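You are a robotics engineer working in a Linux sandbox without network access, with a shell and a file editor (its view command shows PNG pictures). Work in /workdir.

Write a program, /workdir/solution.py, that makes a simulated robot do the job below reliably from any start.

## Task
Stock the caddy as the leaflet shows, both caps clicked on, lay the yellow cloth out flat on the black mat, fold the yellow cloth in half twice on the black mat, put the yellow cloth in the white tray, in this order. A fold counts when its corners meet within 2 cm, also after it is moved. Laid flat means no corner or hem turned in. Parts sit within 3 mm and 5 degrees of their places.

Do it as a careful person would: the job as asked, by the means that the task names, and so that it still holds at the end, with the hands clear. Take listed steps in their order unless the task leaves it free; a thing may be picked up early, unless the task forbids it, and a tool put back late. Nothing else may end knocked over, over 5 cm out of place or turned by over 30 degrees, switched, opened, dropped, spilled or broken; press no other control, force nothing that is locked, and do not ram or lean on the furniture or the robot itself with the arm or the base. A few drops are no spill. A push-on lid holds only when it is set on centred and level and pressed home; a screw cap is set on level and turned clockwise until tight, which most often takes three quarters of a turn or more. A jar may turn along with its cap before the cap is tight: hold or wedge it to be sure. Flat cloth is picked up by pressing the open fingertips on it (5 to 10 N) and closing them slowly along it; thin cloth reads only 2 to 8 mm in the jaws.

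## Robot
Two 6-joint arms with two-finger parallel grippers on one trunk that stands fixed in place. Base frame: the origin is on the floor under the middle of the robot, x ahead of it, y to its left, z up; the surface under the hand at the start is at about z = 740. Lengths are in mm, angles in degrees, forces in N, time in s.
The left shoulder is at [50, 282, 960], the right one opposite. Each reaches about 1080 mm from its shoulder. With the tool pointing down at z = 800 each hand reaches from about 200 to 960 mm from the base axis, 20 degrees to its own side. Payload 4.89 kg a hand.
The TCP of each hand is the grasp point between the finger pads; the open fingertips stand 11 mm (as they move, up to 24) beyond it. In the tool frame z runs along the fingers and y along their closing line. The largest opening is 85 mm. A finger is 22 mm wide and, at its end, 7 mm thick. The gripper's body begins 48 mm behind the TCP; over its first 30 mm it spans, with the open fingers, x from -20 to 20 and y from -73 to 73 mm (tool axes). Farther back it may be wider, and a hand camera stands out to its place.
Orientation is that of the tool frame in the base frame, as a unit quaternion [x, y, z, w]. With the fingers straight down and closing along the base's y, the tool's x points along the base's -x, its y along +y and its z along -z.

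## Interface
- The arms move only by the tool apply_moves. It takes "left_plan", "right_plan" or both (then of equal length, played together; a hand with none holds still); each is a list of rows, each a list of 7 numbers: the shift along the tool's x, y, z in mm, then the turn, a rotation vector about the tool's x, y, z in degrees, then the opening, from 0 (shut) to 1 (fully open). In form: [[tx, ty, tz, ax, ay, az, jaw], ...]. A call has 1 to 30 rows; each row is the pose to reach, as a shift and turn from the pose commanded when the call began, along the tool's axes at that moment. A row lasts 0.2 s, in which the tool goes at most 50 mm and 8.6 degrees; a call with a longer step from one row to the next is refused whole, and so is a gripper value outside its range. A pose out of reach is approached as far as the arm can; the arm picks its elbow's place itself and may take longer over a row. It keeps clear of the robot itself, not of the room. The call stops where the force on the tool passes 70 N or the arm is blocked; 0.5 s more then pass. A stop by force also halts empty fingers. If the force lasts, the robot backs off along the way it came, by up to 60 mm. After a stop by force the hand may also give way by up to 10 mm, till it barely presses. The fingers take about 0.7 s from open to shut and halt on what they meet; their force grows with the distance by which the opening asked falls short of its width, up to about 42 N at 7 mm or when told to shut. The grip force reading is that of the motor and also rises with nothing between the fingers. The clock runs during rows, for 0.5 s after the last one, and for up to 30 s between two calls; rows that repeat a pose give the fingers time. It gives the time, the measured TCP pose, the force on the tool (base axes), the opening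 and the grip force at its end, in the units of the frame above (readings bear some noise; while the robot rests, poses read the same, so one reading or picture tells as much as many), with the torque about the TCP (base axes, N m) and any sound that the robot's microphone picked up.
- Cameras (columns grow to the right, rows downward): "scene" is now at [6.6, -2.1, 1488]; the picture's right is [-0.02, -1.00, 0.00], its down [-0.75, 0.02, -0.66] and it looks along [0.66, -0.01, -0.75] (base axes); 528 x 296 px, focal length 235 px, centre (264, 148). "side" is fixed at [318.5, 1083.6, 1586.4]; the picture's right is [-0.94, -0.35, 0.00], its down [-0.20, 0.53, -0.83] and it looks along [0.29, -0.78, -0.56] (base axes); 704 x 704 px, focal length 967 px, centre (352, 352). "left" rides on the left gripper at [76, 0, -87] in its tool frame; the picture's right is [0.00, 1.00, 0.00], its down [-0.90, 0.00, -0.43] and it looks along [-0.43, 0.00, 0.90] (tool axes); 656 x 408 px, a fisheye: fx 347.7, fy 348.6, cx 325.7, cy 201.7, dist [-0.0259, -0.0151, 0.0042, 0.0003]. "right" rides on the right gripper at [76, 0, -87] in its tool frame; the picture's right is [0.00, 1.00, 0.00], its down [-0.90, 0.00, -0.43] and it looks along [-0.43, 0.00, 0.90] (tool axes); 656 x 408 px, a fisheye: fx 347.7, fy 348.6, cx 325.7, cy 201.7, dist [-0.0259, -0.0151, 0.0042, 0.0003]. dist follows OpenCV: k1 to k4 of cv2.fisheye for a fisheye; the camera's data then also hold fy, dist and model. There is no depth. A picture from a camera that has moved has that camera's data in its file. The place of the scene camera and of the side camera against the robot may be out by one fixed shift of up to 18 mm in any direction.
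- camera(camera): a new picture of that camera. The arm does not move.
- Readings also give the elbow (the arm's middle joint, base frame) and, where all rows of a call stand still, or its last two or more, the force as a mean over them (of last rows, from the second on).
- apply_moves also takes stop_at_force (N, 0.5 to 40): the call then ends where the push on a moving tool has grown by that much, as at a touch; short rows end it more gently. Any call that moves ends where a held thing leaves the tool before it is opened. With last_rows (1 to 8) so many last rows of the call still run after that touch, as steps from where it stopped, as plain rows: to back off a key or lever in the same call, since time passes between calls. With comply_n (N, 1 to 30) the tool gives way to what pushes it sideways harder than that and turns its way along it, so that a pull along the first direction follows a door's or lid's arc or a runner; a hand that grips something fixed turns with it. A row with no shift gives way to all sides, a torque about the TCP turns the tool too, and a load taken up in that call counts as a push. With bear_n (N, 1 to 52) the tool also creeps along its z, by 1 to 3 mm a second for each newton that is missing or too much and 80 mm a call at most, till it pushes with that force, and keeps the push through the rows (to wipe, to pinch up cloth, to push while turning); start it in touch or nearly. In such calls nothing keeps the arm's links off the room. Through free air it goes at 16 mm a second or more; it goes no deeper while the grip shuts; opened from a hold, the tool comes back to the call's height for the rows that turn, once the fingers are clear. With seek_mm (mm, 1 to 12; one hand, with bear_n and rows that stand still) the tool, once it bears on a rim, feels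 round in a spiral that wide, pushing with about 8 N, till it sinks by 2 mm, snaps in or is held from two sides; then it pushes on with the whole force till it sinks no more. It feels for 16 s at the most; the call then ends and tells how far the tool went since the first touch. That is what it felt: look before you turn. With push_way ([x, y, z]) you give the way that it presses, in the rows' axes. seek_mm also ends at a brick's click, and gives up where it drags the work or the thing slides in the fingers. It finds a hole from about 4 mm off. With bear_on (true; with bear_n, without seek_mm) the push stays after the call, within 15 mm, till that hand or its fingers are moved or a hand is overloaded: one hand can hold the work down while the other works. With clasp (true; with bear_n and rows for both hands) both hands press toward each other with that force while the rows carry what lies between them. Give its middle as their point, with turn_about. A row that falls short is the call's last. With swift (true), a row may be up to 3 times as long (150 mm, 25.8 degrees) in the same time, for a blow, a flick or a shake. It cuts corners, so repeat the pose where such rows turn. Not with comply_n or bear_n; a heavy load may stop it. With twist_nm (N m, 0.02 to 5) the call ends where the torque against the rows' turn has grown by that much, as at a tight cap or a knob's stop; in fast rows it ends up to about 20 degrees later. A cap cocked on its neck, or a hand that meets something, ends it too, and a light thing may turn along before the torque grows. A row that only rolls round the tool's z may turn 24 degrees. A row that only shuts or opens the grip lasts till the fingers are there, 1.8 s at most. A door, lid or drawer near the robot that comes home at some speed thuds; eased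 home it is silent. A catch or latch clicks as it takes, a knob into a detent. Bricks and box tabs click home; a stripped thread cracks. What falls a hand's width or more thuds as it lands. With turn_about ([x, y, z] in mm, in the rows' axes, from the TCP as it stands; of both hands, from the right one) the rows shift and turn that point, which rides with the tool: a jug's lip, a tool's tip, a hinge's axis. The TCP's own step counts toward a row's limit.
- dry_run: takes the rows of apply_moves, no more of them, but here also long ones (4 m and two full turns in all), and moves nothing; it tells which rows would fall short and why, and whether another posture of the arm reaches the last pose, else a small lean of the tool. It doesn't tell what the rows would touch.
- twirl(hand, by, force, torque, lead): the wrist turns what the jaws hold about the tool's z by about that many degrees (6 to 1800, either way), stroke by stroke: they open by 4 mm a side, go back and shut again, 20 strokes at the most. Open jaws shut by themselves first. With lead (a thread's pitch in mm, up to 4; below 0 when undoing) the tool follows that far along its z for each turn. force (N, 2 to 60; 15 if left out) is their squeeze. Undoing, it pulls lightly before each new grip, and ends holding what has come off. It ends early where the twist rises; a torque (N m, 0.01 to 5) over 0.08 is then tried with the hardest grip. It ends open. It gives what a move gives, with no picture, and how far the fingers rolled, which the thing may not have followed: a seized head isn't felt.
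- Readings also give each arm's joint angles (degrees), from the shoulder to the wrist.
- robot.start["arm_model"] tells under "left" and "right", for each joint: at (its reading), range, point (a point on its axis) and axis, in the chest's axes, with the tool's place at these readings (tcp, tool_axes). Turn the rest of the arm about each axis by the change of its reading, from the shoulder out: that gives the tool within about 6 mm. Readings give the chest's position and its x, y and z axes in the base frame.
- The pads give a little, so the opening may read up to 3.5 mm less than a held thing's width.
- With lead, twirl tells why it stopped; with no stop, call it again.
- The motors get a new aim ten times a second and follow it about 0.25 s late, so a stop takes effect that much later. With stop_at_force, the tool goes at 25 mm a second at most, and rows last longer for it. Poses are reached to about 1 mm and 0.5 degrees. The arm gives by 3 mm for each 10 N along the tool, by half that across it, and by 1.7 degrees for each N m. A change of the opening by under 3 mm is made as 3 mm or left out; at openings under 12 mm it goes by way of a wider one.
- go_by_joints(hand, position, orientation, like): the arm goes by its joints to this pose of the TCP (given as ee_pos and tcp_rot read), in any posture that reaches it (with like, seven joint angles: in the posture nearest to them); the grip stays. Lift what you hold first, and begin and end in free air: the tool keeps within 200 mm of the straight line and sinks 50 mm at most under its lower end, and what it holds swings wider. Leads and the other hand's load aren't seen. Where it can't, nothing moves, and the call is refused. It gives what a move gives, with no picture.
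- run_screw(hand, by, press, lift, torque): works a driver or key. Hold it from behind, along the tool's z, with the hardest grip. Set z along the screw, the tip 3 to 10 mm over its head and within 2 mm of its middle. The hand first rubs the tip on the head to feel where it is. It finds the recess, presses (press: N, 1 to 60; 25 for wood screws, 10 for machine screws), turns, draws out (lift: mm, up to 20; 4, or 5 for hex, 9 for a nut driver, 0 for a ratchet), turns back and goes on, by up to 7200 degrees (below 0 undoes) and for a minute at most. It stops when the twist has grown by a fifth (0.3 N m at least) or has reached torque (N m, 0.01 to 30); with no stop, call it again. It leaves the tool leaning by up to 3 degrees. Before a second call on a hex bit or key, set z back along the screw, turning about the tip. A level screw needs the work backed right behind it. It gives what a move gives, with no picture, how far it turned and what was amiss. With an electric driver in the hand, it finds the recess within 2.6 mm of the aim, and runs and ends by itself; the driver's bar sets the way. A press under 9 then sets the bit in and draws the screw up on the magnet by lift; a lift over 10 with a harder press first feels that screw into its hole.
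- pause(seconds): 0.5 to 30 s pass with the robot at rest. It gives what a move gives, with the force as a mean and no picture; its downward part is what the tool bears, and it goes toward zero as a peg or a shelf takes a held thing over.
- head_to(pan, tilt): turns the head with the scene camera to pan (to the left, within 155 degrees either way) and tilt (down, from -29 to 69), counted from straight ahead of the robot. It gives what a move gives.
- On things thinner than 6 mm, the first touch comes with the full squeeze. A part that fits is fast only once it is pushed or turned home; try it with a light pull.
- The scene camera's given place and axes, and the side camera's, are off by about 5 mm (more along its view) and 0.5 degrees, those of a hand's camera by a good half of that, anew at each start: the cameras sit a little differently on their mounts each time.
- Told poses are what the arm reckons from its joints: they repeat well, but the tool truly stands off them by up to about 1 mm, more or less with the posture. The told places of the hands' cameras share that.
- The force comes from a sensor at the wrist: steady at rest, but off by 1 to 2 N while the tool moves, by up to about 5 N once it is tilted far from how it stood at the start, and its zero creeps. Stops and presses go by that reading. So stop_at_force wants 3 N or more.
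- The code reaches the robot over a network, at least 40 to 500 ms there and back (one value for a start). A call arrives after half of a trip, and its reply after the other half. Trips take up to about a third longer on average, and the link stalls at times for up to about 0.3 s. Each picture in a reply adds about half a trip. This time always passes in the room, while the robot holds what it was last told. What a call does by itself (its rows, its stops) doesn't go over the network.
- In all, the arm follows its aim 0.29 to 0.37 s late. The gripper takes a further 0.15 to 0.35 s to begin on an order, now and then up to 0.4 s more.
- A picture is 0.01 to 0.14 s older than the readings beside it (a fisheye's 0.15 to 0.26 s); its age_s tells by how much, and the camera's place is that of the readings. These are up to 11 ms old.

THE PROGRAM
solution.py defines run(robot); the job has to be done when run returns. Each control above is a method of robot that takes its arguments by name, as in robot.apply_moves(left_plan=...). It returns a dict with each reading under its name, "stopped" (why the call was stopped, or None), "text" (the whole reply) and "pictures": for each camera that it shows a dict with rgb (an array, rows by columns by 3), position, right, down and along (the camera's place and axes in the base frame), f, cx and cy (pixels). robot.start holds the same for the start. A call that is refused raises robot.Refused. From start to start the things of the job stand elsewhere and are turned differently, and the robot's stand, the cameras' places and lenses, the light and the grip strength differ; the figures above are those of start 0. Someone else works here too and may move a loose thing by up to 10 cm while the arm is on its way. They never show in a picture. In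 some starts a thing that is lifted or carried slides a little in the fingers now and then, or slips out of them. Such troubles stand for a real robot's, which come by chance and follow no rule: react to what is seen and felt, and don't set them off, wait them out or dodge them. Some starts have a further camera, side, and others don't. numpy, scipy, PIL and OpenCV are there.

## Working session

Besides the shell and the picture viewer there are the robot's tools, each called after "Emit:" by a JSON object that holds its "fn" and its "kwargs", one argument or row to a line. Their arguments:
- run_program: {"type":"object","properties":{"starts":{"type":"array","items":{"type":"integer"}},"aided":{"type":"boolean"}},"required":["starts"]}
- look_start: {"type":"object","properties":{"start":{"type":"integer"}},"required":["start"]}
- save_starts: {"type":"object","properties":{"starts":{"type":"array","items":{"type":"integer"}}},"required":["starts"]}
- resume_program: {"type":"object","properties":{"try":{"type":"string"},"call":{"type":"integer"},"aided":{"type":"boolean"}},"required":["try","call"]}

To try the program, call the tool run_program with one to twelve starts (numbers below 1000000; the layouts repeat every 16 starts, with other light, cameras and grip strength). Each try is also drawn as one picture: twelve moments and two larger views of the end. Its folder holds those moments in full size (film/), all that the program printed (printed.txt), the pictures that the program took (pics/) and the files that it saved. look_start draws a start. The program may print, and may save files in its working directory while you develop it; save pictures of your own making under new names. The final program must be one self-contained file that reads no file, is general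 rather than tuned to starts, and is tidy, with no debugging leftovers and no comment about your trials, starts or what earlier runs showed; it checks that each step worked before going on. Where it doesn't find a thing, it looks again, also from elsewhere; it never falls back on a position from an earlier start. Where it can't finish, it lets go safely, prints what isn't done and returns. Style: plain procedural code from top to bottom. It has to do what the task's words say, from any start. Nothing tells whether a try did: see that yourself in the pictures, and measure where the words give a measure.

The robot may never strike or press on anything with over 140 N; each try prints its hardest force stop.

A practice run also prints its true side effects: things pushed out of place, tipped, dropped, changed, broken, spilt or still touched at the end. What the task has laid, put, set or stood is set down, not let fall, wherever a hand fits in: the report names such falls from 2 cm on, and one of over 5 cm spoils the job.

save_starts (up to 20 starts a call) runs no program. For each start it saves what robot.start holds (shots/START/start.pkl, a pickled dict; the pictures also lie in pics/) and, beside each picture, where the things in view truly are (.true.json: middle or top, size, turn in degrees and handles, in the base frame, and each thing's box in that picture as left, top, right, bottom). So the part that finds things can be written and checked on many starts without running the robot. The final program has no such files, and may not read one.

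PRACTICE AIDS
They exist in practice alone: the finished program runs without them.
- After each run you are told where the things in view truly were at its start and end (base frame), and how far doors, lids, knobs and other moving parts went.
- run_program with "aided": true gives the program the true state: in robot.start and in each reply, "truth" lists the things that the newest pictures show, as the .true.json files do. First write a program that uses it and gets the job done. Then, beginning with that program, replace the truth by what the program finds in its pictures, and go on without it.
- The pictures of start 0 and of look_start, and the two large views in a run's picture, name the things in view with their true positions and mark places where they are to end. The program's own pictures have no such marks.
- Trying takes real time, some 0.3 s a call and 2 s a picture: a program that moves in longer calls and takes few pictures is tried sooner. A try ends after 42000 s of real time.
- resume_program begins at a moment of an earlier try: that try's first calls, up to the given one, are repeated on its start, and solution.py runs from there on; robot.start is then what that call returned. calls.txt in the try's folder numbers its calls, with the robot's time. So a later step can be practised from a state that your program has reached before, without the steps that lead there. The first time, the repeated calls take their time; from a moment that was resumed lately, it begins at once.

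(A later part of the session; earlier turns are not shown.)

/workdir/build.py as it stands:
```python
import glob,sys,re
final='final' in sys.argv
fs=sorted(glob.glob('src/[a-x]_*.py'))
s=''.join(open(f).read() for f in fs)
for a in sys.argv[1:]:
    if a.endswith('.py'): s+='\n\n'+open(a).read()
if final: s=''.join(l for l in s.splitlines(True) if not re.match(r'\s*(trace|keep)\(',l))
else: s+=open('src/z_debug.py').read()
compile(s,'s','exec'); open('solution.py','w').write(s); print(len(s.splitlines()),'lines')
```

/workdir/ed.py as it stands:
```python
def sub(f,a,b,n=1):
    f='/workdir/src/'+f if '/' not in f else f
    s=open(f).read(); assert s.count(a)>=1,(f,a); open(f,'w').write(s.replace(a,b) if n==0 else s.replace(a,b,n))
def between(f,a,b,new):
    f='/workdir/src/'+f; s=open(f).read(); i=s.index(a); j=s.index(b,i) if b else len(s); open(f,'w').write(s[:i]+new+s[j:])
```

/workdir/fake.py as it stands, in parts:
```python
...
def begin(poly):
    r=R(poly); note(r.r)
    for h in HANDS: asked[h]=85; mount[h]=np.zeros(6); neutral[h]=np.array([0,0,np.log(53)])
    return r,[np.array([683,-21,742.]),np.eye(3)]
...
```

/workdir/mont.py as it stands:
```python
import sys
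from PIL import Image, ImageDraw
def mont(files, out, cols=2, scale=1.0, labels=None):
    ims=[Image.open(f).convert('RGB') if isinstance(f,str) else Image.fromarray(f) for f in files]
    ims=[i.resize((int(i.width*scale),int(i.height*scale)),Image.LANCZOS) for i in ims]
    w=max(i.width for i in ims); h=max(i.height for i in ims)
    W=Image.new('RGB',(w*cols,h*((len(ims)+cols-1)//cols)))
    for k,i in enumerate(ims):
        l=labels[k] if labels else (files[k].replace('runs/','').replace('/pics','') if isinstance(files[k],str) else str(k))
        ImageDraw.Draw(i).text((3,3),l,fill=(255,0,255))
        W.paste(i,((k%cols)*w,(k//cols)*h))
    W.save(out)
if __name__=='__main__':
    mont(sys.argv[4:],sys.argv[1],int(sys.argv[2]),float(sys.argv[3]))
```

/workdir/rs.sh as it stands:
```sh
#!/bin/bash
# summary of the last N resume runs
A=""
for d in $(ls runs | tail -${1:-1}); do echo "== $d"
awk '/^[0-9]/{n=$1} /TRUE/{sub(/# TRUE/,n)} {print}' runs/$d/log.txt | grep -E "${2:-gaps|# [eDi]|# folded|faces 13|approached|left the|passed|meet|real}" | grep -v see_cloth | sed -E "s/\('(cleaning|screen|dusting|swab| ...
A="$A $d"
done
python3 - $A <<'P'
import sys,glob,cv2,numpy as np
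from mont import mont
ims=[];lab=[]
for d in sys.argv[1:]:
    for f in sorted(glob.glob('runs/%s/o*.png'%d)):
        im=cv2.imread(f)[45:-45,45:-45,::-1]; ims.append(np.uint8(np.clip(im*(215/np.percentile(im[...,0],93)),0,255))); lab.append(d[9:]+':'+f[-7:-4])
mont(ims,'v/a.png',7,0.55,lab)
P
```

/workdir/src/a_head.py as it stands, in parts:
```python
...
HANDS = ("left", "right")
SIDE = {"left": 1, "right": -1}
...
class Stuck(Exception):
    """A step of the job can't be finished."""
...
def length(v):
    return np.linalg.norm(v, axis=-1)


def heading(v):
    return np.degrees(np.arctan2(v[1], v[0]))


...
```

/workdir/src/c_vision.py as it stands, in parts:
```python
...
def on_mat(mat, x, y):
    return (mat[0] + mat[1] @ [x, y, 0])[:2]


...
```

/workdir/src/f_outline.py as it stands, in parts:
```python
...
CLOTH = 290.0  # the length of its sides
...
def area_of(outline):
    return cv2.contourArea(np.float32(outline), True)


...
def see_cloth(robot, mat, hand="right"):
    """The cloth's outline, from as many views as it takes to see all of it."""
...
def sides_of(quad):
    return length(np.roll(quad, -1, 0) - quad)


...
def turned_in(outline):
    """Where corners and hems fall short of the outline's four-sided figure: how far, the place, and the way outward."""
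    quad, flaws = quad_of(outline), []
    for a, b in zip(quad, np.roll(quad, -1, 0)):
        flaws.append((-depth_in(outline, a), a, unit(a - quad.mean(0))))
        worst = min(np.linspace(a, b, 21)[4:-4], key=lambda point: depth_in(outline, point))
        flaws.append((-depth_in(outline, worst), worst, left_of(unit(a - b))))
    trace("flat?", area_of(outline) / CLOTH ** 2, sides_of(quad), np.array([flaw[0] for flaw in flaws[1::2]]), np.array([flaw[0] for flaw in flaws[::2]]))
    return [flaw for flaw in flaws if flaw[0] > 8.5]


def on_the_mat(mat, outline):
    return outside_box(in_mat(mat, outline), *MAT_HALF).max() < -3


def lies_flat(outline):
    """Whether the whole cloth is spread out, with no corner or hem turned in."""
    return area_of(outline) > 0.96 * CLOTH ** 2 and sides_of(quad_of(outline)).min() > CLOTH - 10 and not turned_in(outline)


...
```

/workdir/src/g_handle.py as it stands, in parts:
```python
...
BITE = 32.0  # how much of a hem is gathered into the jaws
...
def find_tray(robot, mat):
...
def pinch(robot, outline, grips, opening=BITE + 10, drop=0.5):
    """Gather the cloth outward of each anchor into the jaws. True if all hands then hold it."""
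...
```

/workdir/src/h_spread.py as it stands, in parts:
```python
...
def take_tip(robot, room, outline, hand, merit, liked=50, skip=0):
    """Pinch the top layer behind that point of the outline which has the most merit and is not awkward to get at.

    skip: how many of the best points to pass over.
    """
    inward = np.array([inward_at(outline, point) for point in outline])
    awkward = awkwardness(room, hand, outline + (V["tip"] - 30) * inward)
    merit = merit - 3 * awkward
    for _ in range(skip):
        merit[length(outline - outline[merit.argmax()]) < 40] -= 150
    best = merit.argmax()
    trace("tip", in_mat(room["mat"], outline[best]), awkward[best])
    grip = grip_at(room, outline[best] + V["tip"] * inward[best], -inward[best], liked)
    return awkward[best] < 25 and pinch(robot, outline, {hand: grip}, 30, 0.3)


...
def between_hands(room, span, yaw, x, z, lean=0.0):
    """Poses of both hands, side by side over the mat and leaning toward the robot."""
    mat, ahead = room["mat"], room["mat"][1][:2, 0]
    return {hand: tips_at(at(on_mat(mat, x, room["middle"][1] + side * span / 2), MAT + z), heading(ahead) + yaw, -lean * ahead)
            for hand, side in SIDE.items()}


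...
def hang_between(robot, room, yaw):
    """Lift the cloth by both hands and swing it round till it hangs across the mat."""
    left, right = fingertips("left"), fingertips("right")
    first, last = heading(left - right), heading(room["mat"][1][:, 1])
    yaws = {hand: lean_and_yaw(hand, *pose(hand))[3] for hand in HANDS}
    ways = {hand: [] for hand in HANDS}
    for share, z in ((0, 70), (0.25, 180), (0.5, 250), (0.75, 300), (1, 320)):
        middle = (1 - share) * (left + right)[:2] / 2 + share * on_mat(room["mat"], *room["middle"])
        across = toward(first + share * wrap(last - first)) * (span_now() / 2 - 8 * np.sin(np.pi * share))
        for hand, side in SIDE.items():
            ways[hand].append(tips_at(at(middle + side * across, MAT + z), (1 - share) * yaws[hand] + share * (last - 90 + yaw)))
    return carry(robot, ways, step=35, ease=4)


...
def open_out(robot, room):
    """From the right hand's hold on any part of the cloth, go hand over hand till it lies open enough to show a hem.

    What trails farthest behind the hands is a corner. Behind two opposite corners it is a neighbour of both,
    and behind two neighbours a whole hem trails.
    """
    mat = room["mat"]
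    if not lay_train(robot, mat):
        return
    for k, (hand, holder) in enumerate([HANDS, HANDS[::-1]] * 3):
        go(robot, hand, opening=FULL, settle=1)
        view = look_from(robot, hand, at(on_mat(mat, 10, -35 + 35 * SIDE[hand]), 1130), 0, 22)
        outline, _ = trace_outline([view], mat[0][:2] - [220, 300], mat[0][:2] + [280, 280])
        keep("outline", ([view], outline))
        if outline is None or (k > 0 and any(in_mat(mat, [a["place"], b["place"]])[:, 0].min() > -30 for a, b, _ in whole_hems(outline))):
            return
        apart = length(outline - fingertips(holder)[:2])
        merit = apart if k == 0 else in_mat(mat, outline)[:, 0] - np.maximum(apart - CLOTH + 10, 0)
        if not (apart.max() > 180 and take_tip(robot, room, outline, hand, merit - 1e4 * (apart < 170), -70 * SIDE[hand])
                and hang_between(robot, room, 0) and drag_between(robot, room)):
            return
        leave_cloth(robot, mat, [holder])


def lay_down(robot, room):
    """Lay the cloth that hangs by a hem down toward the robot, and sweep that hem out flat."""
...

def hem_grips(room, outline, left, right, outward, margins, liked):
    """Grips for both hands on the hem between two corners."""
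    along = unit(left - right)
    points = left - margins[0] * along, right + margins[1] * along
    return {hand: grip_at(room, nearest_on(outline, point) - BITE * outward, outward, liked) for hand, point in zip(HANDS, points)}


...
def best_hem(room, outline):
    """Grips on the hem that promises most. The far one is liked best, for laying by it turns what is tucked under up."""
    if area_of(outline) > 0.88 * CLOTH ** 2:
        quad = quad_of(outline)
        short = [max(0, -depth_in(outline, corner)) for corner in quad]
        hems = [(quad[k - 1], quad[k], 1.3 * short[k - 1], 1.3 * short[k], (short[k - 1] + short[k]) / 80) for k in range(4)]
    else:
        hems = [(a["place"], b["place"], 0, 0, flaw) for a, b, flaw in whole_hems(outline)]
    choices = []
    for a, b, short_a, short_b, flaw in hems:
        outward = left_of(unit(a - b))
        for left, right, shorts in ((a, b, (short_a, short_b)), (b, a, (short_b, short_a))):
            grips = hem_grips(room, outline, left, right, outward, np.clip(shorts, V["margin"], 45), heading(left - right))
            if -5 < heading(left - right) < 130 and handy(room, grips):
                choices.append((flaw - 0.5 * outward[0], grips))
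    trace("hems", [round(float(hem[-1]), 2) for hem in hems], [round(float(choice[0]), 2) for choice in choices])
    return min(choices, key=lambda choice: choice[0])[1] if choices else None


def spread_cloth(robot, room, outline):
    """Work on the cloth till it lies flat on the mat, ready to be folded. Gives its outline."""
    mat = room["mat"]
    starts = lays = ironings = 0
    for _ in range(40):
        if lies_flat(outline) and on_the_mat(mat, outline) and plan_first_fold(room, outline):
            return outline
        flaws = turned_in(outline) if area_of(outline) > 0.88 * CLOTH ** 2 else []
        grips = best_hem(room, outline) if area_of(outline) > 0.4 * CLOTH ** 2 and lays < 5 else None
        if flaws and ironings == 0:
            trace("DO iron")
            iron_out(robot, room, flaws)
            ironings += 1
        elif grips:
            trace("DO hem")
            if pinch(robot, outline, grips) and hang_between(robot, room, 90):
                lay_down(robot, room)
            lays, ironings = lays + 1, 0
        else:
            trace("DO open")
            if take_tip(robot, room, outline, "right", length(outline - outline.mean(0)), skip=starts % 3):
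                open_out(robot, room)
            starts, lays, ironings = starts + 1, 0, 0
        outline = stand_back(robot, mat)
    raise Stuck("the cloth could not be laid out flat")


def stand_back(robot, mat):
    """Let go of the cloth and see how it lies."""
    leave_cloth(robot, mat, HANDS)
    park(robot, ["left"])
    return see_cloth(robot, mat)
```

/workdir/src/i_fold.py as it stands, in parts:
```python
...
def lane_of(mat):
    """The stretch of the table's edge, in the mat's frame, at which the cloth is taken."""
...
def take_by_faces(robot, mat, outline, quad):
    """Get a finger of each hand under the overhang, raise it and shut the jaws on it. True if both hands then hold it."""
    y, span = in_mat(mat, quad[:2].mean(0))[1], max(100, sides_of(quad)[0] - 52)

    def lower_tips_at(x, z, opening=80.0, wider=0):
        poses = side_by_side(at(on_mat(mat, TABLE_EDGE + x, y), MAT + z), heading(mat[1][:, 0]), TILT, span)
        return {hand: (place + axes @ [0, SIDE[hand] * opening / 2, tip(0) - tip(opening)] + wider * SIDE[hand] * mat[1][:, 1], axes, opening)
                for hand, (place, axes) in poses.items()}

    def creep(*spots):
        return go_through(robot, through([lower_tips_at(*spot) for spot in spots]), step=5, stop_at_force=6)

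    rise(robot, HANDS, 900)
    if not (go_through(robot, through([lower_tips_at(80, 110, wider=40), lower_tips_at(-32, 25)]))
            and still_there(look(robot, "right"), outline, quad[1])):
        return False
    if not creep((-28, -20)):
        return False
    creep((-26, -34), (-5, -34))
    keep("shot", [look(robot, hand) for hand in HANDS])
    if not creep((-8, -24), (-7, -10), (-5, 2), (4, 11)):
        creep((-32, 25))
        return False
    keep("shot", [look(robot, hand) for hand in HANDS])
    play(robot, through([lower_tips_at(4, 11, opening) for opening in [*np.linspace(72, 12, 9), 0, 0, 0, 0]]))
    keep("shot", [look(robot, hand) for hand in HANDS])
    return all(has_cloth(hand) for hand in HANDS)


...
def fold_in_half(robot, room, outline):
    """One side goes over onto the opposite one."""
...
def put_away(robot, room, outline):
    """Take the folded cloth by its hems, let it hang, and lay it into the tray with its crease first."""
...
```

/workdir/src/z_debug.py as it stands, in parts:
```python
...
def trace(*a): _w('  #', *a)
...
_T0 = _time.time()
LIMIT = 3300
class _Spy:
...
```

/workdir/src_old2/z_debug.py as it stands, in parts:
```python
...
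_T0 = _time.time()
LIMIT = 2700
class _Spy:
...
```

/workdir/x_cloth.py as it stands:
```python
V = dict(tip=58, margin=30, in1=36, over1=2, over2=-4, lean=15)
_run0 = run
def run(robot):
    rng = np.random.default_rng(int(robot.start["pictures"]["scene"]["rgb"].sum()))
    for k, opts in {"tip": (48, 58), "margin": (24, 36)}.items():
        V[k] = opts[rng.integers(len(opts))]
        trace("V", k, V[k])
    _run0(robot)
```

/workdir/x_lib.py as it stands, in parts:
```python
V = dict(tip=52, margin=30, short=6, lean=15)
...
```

Emit:
{"fn": "resume_program", "kwargs": {
  "try": "051_start180",
  "call": 237,
  "aided": true
}}

```text
start 180: the program ran to its end; ended at 623 s after 128 calls; force stops 0; side effects: none; picture: runs/057_start180/film.png
truly, at the start (base frame, mm): cleaning caddy middle [605.0, 376.0, 756.0], turned -113.0 degrees; screen spray middle [434.0, 412.0, 792.0], turned 98.0 degrees; dusting brush middle [440.0, 339.0, 787.0], turned 55.0 degrees; swab tube middle [496.0, 359.0, 773.0], turned -36.0 degrees; spray cap middle [350.0, 437.0, 754.0], turned -151.0 degrees; swab tube top middle [504.0, 408.0, 750.0], turned -60.0 degrees; yellow cloth middle [838.0, -318.0, 760.0], its own corners [[835.0, -335.0, 741.0], [942.0, -280.0, 742.0], [858.0, -372.0, 768.0], [723.0, -353.0, 741.0]], 22% lying open; black mat top [584.0, 41.0, 742.0], turned -86.0 degrees; white tray top [540.0, -329.0, 744.0], turned -86.0 degrees; white tray middle [540.0, -329.0, 752.0], turned -86.0 degrees; leaflet middle [937.0, 81.0, 873.0], turned -85.0 degrees; bit packet middle [622.0, -503.0, 748.0], turned 0.0 degrees; battery packet middle [503.0, -512.0, 748.0], turned 7.0 degrees; pick tin middle [717.0, -496.0, 748.0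], turned -86.0 degrees
truly, at the end (base frame, mm): cleaning caddy middle [605.0, 376.0, 756.0], turned -113.0 degrees; screen spray middle [624.0, 420.0, 797.0], turned 95.0 degrees; dusting brush middle [604.0, 374.0, 793.0], turned 70.0 degrees; swab tube middle [587.0, 332.0, 779.0], turned -36.0 degrees; spray cap middle [624.0, 420.0, 840.0], turned -152.0 degrees; swab tube top middle [587.0, 332.0, 813.0], turned -60.0 degrees; yellow cloth middle [542.0, -325.0, 749.0], its own corners [[481.0, -403.0, 745.0], [480.0, -395.0, 764.0], [481.0, -401.0, 761.0], [485.0, -388.0, 748.0]], 26% lying open; black mat top [584.0, 41.0, 742.0], turned -86.0 degrees; white tray top [540.0, -329.0, 744.0], turned -86.0 degrees; leaflet middle [937.0, 81.0, 873.0], turned -85.0 degrees
truly, parts that move: teal kit box inner wall turns from 90 (shut) to 0 (open) degrees: -0 at the start, -0 to -0 on the way, -0 at the end; teal kit box wall top turns from 90 (shut) to 0 (open) degrees: -0 at the start, -0 to -0 on the way, -0 at the end; teal kit box front wall turns from 90 (shut) to 0 (open) degrees: -0 at the start, -0 to -0 on the way, -0 at the end; teal kit box right front ear turns from 90 (shut) to 0 (open) degrees: -0 at the start, -0 to -0 on the way, -0 at the end
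```

```bash
cd /workdir && ./rs.sh 1 'CAM left.*yellow|gaps|# [eDi]|# folded|faces 13|approached|left the|passed|meet|real|grown|push'
```

```text
== 057_start180
 5 [[748,170,743],[767,-121,745],[482,-143,752],[461,145,755]] 0 756 gaps [286,288,289,292,406,411]
 # DO fold1
 # edge [-119 -121] -32 (-70,10)
 18 [[606,159,743],[625,-132,745],[336,-154,740],[315,135,746]] 1 749 gaps [290,290,292,292,409,413]
 # edge [22 21] -32 (-70,10)
23 CAM left take_by_faces [[606,159,743],[625,-132,745],[336,-154,740],[315,135,745]],1,749)
26 CAM left take_by_faces [[606,159,743],[625,-132,745],[362,-147,779],[351,120,787]],0,787)
28 take_by_faces 13 t459 12s l [328,110,772] F[1,0,2] w2 g9 r [346,-128,772] F[0,-1,-1] w1 g30 
29 CAM left take_by_faces [[606,159,743],[625,-132,745],[347,-147,773],[332,113,768]],0,773)
32 CAM left fold_in_half [[605,159,743],[627,-132,746],[611,-125,776],[583,133,768]],0,776)
35 CAM left fold_in_half [[606,159,743],[627,-132,746],[629,-126,760],[599,144,751]],0,760)
 42 [[606,159,743],[627,-132,745],[631,-128,745],[599,144,751]] 0 756 gaps [6,18,274,277,288,292]
 # folded? 1 [-3 -0 3 10. ] 4 6.01
 # DO fold2
 # edge [-127 -272] -176 (-70,10)
 59 [[622,-12,743],[330,-41,737],[332,-43,739],[605,-8,752]] 0 756 gaps [3,20,276,277,292,293]
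 # edge [25 20] 5 (-70,10)
64 CAM left take_by_faces [[622,-12,743],[330,-41,737],[332,-43,738],[605,-8,751]],0,756)
67 CAM left take_by_faces [[622,-12,743],[342,-40,770],[343,-41,771],[605,-8,751]],0,780)
69 take_by_faces 13 t528 13s l [331,80,772] F[0,1,2] w2 g30 r [338,-23,772] F[0,-1,0] w2 g30 
70 CAM left take_by_faces [[622,-13,743],[341,-40,770],[341,-39,772],[605,-8,751]],0,775)
73 CAM left fold_in_half [[619,-15,743],[598,-16,772],[599,-15,773],[606,-9,746]],0,779)
76 CAM left fold_in_half [[620,-15,743],[616,-13,764],[617,-14,763],[607,-10,745]],0,773)
 83 [[620,-15,743],[616,-14,761],[618,-14,760],[607,-10,745]] 0 763 gaps [2,14,17,18,19,19]
 # folded? 2 [-2 -0 1 6] 2 4.32
 # DO tray
 # edge [-127 -272] -63 (-70,10)
 101 [[347,-120,728],[339,-118,755],[338,-120,754],[345,-108,741]] 0 763 gaps [2,18,18,19,28,28]
 # edge [26 21] -73 (-70,10)
106 CAM left take_by_faces [[347,-120,728],[338,-116,755],[338,-120,754],[345,-107,742]],0,762)
109 CAM left take_by_faces [[352,-119,765],[357,-109,786],[358,-113,784],[353,-102,765]],0,786)
111 take_by_faces 13 t594 11s l [336,2,773] F[2,1,4] w4 g30 r [344,-102,772] F[0,-1,2] w4 g20 
112 CAM left take_by_faces [[349,-119,765],[344,-111,776],[344,-116,773],[351,-102,763]],0,778)
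115 CAM left put_away/hang_over_tray [[453,-111,942],[453,-102,954],[451,-108,951],[454,-94,939]],0,955)
118 CAM left put_away/hang_over_tray [[565,-396,940],[562,-389,952],[561,-394,949],[566,-380,938]],0,953)
 128 [[481,-403,745],[480,-395,764],[481,-401,761],[485,-388,748]] 0 768 gaps [7,16,16,18,19,21]
 # folded? 2 [-3 -1 -0 -0] 9 2.93
 # in tray True
real time 412.76
```

View /workdir/v/a.png

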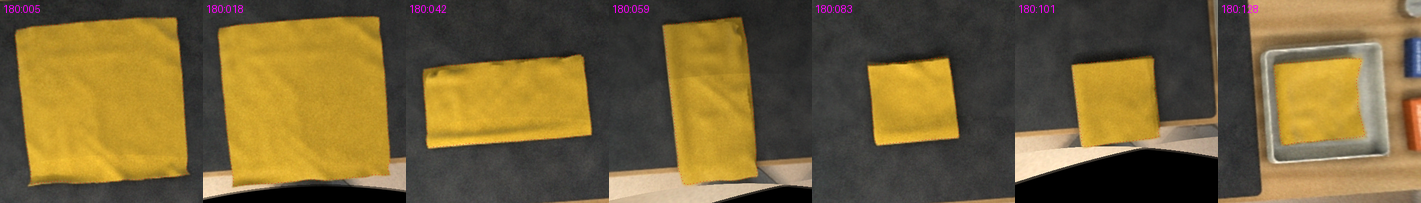

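```bash
cd /workdir && python3 - <<'E'
from ed import *
between('h_spread.py','def spread_cloth','def stand_back','''def spread_cloth(robot, room, outline):
    """Work on the cloth till it lies flat on the mat. Gives its outline."""
    starts, lays_left = 0, 3 * (area_of(outline) > 0.6 * CLOTH ** 2)
    for _ in range(40):
        if lies_flat(outline) and on_the_mat(room["mat"], outline):
            return outline
        grips = best_hem(room, outline) if lays_left and area_of(outline) > 0.4 * CLOTH ** 2 else None
        if grips:
            trace("DO hem")
            if pinch(robot, outline, grips) and hang_between(robot, room, 90):
                lay_down(robot, room)
            outline = stand_back(robot, room["mat"])
            lays_left = (lays_left - 1) * (area_of(outline) > 0.6 * CLOTH ** 2)
        else:
            trace("DO open")
            if take_tip(robot, room, outline, "right", length(outline - outline.mean(0)), skip=starts % 3):
                open_out(robot, room)
            outline = stand_back(robot, room["mat"])
            starts, lays_left = starts + 1, 5
    raise Stuck("the cloth could not be laid out flat")


''')
sub('h_spread.py','(V["tip"] - 30) * inward','(V["tip"] - 40) * inward')
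sub('h_spread.py','{hand: grip}, 30, 0.3)','{hand: grip}, 40, 0.3)')
sub('h_spread.py','on_mat(mat, 10, -35 + 35 * SIDE[hand])','on_mat(mat, 10, room["middle"][1] * (k > 0) + 35 * SIDE[hand] - 20)')
sub('h_spread.py','np.clip(shorts, V["margin"], 45)','np.clip(shorts, V["margin"], 60)')
sub('f_outline.py','flaw[0] > 8.5','flaw[0] > 10')
sub('i_fold.py','sides_of(quad)[0] - 52','min(sides_of(quad)[0] - 2 * V["face"], 2 * sides_of(quad)[0] - 200)')
sub('z_debug.py','LIMIT = 3300','LIMIT = 2700')
E
sed -i '1s/.*/V = dict(tip=58, margin=30, short=7, lean=15, face=26)/' x_lib.py x_cloth.py
sed -i 's/{"tip": (48, 58), "margin": (24, 36)}/{"margin": (36, 60), "face": (13, 48)}/' x_cloth.py
python3 build.py x_cloth.py && python3 fake.py 2>&1 | tail -5
```

```text
1716 lines
Traceback (most recent call last):
  File "/workdir/fake.py", line 34, in <module>
    room=dict(mat=mat,caddy=caddy,tray=find_tray(r,mat),middle=middle_for_cloth(mat,caddy))
                                                               ^^^^^^^^^^^^^^^^
NameError: name 'middle_for_cloth' is not defined
```

```bash
cd /workdir && python3 - <<'E'
from ed import *
sub('h_spread.py','heading(ahead) + yaw, -lean','heading(ahead) - side * yaw, -lean')
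sub('h_spread.py','(last - 90 + yaw)','(last - 90 - side * yaw)')
sub('h_spread.py','def hem_grips(room, outline, left, right, outward, margins, liked):\n    """Grips for both hands on','def hem_grips(room, outline, left, right, outward, margins):\n    """Grips for both hands, back to back, on')
sub('h_spread.py','- BITE * outward, outward, liked) for hand, point in zip(HANDS, points)}','- BITE * outward, outward, heading(-SIDE[hand] * along))\n            for hand, point in zip(HANDS, points)}')
sub('h_spread.py',', 60), heading(left - right))',', 60))')
E
python3 build.py x_cloth.py; cat fake.py | sed -n 1,70p
```

```text
1717 lines
# kinematic stand-in: catches crashes and refused rows only
from dev import *
import dev,tr
class R:
    class Refused(Exception): pass
    def __init__(s,poly): s.r={k:v for k,v in tr.start(0).items() if k!='pictures'}; s.r['stopped']=None; s.pic=tr.start(0)['pictures']; s.poly=poly; s.n=0
    def apply_moves(s,**k):
        s.n+=1
        for h in HANDS:
            if h+'_plan' in k:
                P=np.array(k[h+'_plan']); assert len(P)<=30 and 0<=P[:,6].min() and P[:,6].max()<=1
                Q=np.vstack([np.zeros(7),P]); assert length(np.diff(Q[:,:3],axis=0)).max()<=50
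                assert max(length(rotvec(turn(a[3:6]).T@turn(b[3:6]))) for a,b in zip(Q,Q[1:]))<=8.6
                p,a=pose(h,s.r); s.r[h+'_ee_pos']=p+a@P[-1,:3]; s.r[h+'_tcp_rot']=Rotation.from_matrix(a@turn(P[-1,3:6])).as_quat(); s.r[h+'_width']=max(P[-1,6]*85,2)
        return dict(s.r)
    def camera(s,camera):
        if camera not in HANDS: return {}
        v=dict(s.pic[camera]); p,a=pose(camera,s.r); v['position']=p+a@CAMERA
        v['right'],v['down'],v['along']=a@[0,1,0],a@unit([-.9,0,-.43]),a@unit([-.43,0,.9])
        U=plan_grid((0,0),(408,656),1)[...,::-1]; q=(U-[v['cx'],v['cy']])/[v['f'],v['fy']]; A=np.linspace(0,1.5,300); t=np.interp(length(q),A*np.polyval([*v['dist'][::-1],1],A**2),A)
        d=np.concatenate([unit(q)*np.sin(t)[...,None],np.cos(t)[...,None]],-1)@np.array([v['right'],v['down'],v['along']])
        X=v['position']+d*((743-v['position'][2])/np.minimum(d[...,2:],-.01))
        W=np.full((1600,1400,3),(150,120,80),np.uint8); W[800-270:800+229,683-229:683+229]=45; W[800-487:800-282,502:707]=180
        cv2.fillPoly(W,[np.int32(np.array(s.poly)+[0,800])],(185,150,38))
        v['rgb']=sample(W,X[...,:2]+[0,800]); return {'pictures':{camera:v}}
def begin(poly):
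    r=R(poly); note(r.r)
    for h in HANDS: asked[h]=85; mount[h]=np.zeros(6); neutral[h]=np.array([0,0,np.log(53)])
    return r,[np.array([683,-21,742.]),np.eye(3)]
if __name__=='__main__':
    exec(open('x_lib.py').readline(),dev.__dict__); dev.trace=lambda *a:None
    sq=[(490,-210),(780,-210),(780,80),(490,80)]
    r,mat=begin(sq); caddy=(np.array([700,330,790.]),np.eye(3))
    room=dict(mat=mat,caddy=caddy,tray=find_tray(r,mat),middle=middle_for_cloth(mat,caddy))
    o=see_cloth(r,mat); print(lies_flat(o)); g=best_hem(room,o); print(pinch(r,o,g),hang_between(r,room,0)); lay_down(r,room); stand_back(r,mat)
    iron_out(r,room,[(20,np.array([490,80.]),unit([-1,1])),(20,np.array([780,-210.]),unit([1,-1]))]); stand_back(r,mat)
    first_fold(r,room,o)
    r.poly=[(490,-210),(780,-210),(780,-62),(490,-62)]; o=stand_back(r,mat); print(lies_folded(o,1),tow_toward_edge(r,mat,o))
    r.poly=[(412,-210),(702,-210),(702,-62),(412,-62)]; o=stand_back(r,mat); second_fold(r,room,o)
    r.poly=[(490,-210),(640,-210),(640,-62),(490,-62)]; o=stand_back(r,mat); print(lies_folded(o,2),turn_round(r,room,o))
    r.poly=[(412,-110),(560,-110),(560,38),(412,38)]; o=stand_back(r,mat); dev.turn_round=lambda *a:o; put_away(r,room,o)
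    r,mat=begin([(440,-50),(740,-150),(780,-50),(740,50)]); o=see_cloth(r,mat); print(take_tip(r,room,o,'right',o[:,0],skip=1)); open_out(r,room); print(r.n)
```

```bash
cd /workdir && python3 - <<'E'
s=open('fake.py').read(); i=s.index('    room=dict(')
s=s[:i]+'''    room=dict(mat=mat,caddy=caddy,tray=find_tray(r,mat),middle=(-60,-50),lane=lane_of(mat))
    o=see_cloth(r,mat); print(lies_flat(o)); g=best_hem(room,o); print(g,pinch(r,o,g),hang_between(r,room,90)); lay_down(r,room); stand_back(r,mat)
    for poly in ([(420,-210),(713,-210),(713,80),(420,80)],[(560,-210),(710,-210),(710,80),(560,80)],[(420,-110),(713,-110),(713,38),(420,38)]):
        r.poly=poly; o=stand_back(r,mat); fold_in_half(r,room,o); print(r.n)
    r.poly=[(420,-110),(568,-110),(568,38),(420,38)]; o=stand_back(r,mat); put_away(r,room,o)
    r,mat=begin([(440,-50),(740,-150),(780,-50),(740,50)]); o=see_cloth(r,mat); print(take_tip(r,room,o,'right',o[:,0],skip=1)); open_out(r,room); print(r.n)
'''
open('fake.py','w').write(s)
E
python3 fake.py 2>&1 | tail -8
```

```text
True
{'left': (array([748.02,  49.55]), array([1., 0.]), np.float64(-90.0)), 'right': (array([ 747.  , -180.82]), array([1., 0.]), np.float64(90.0))} True True
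32
48
60
True
121
```

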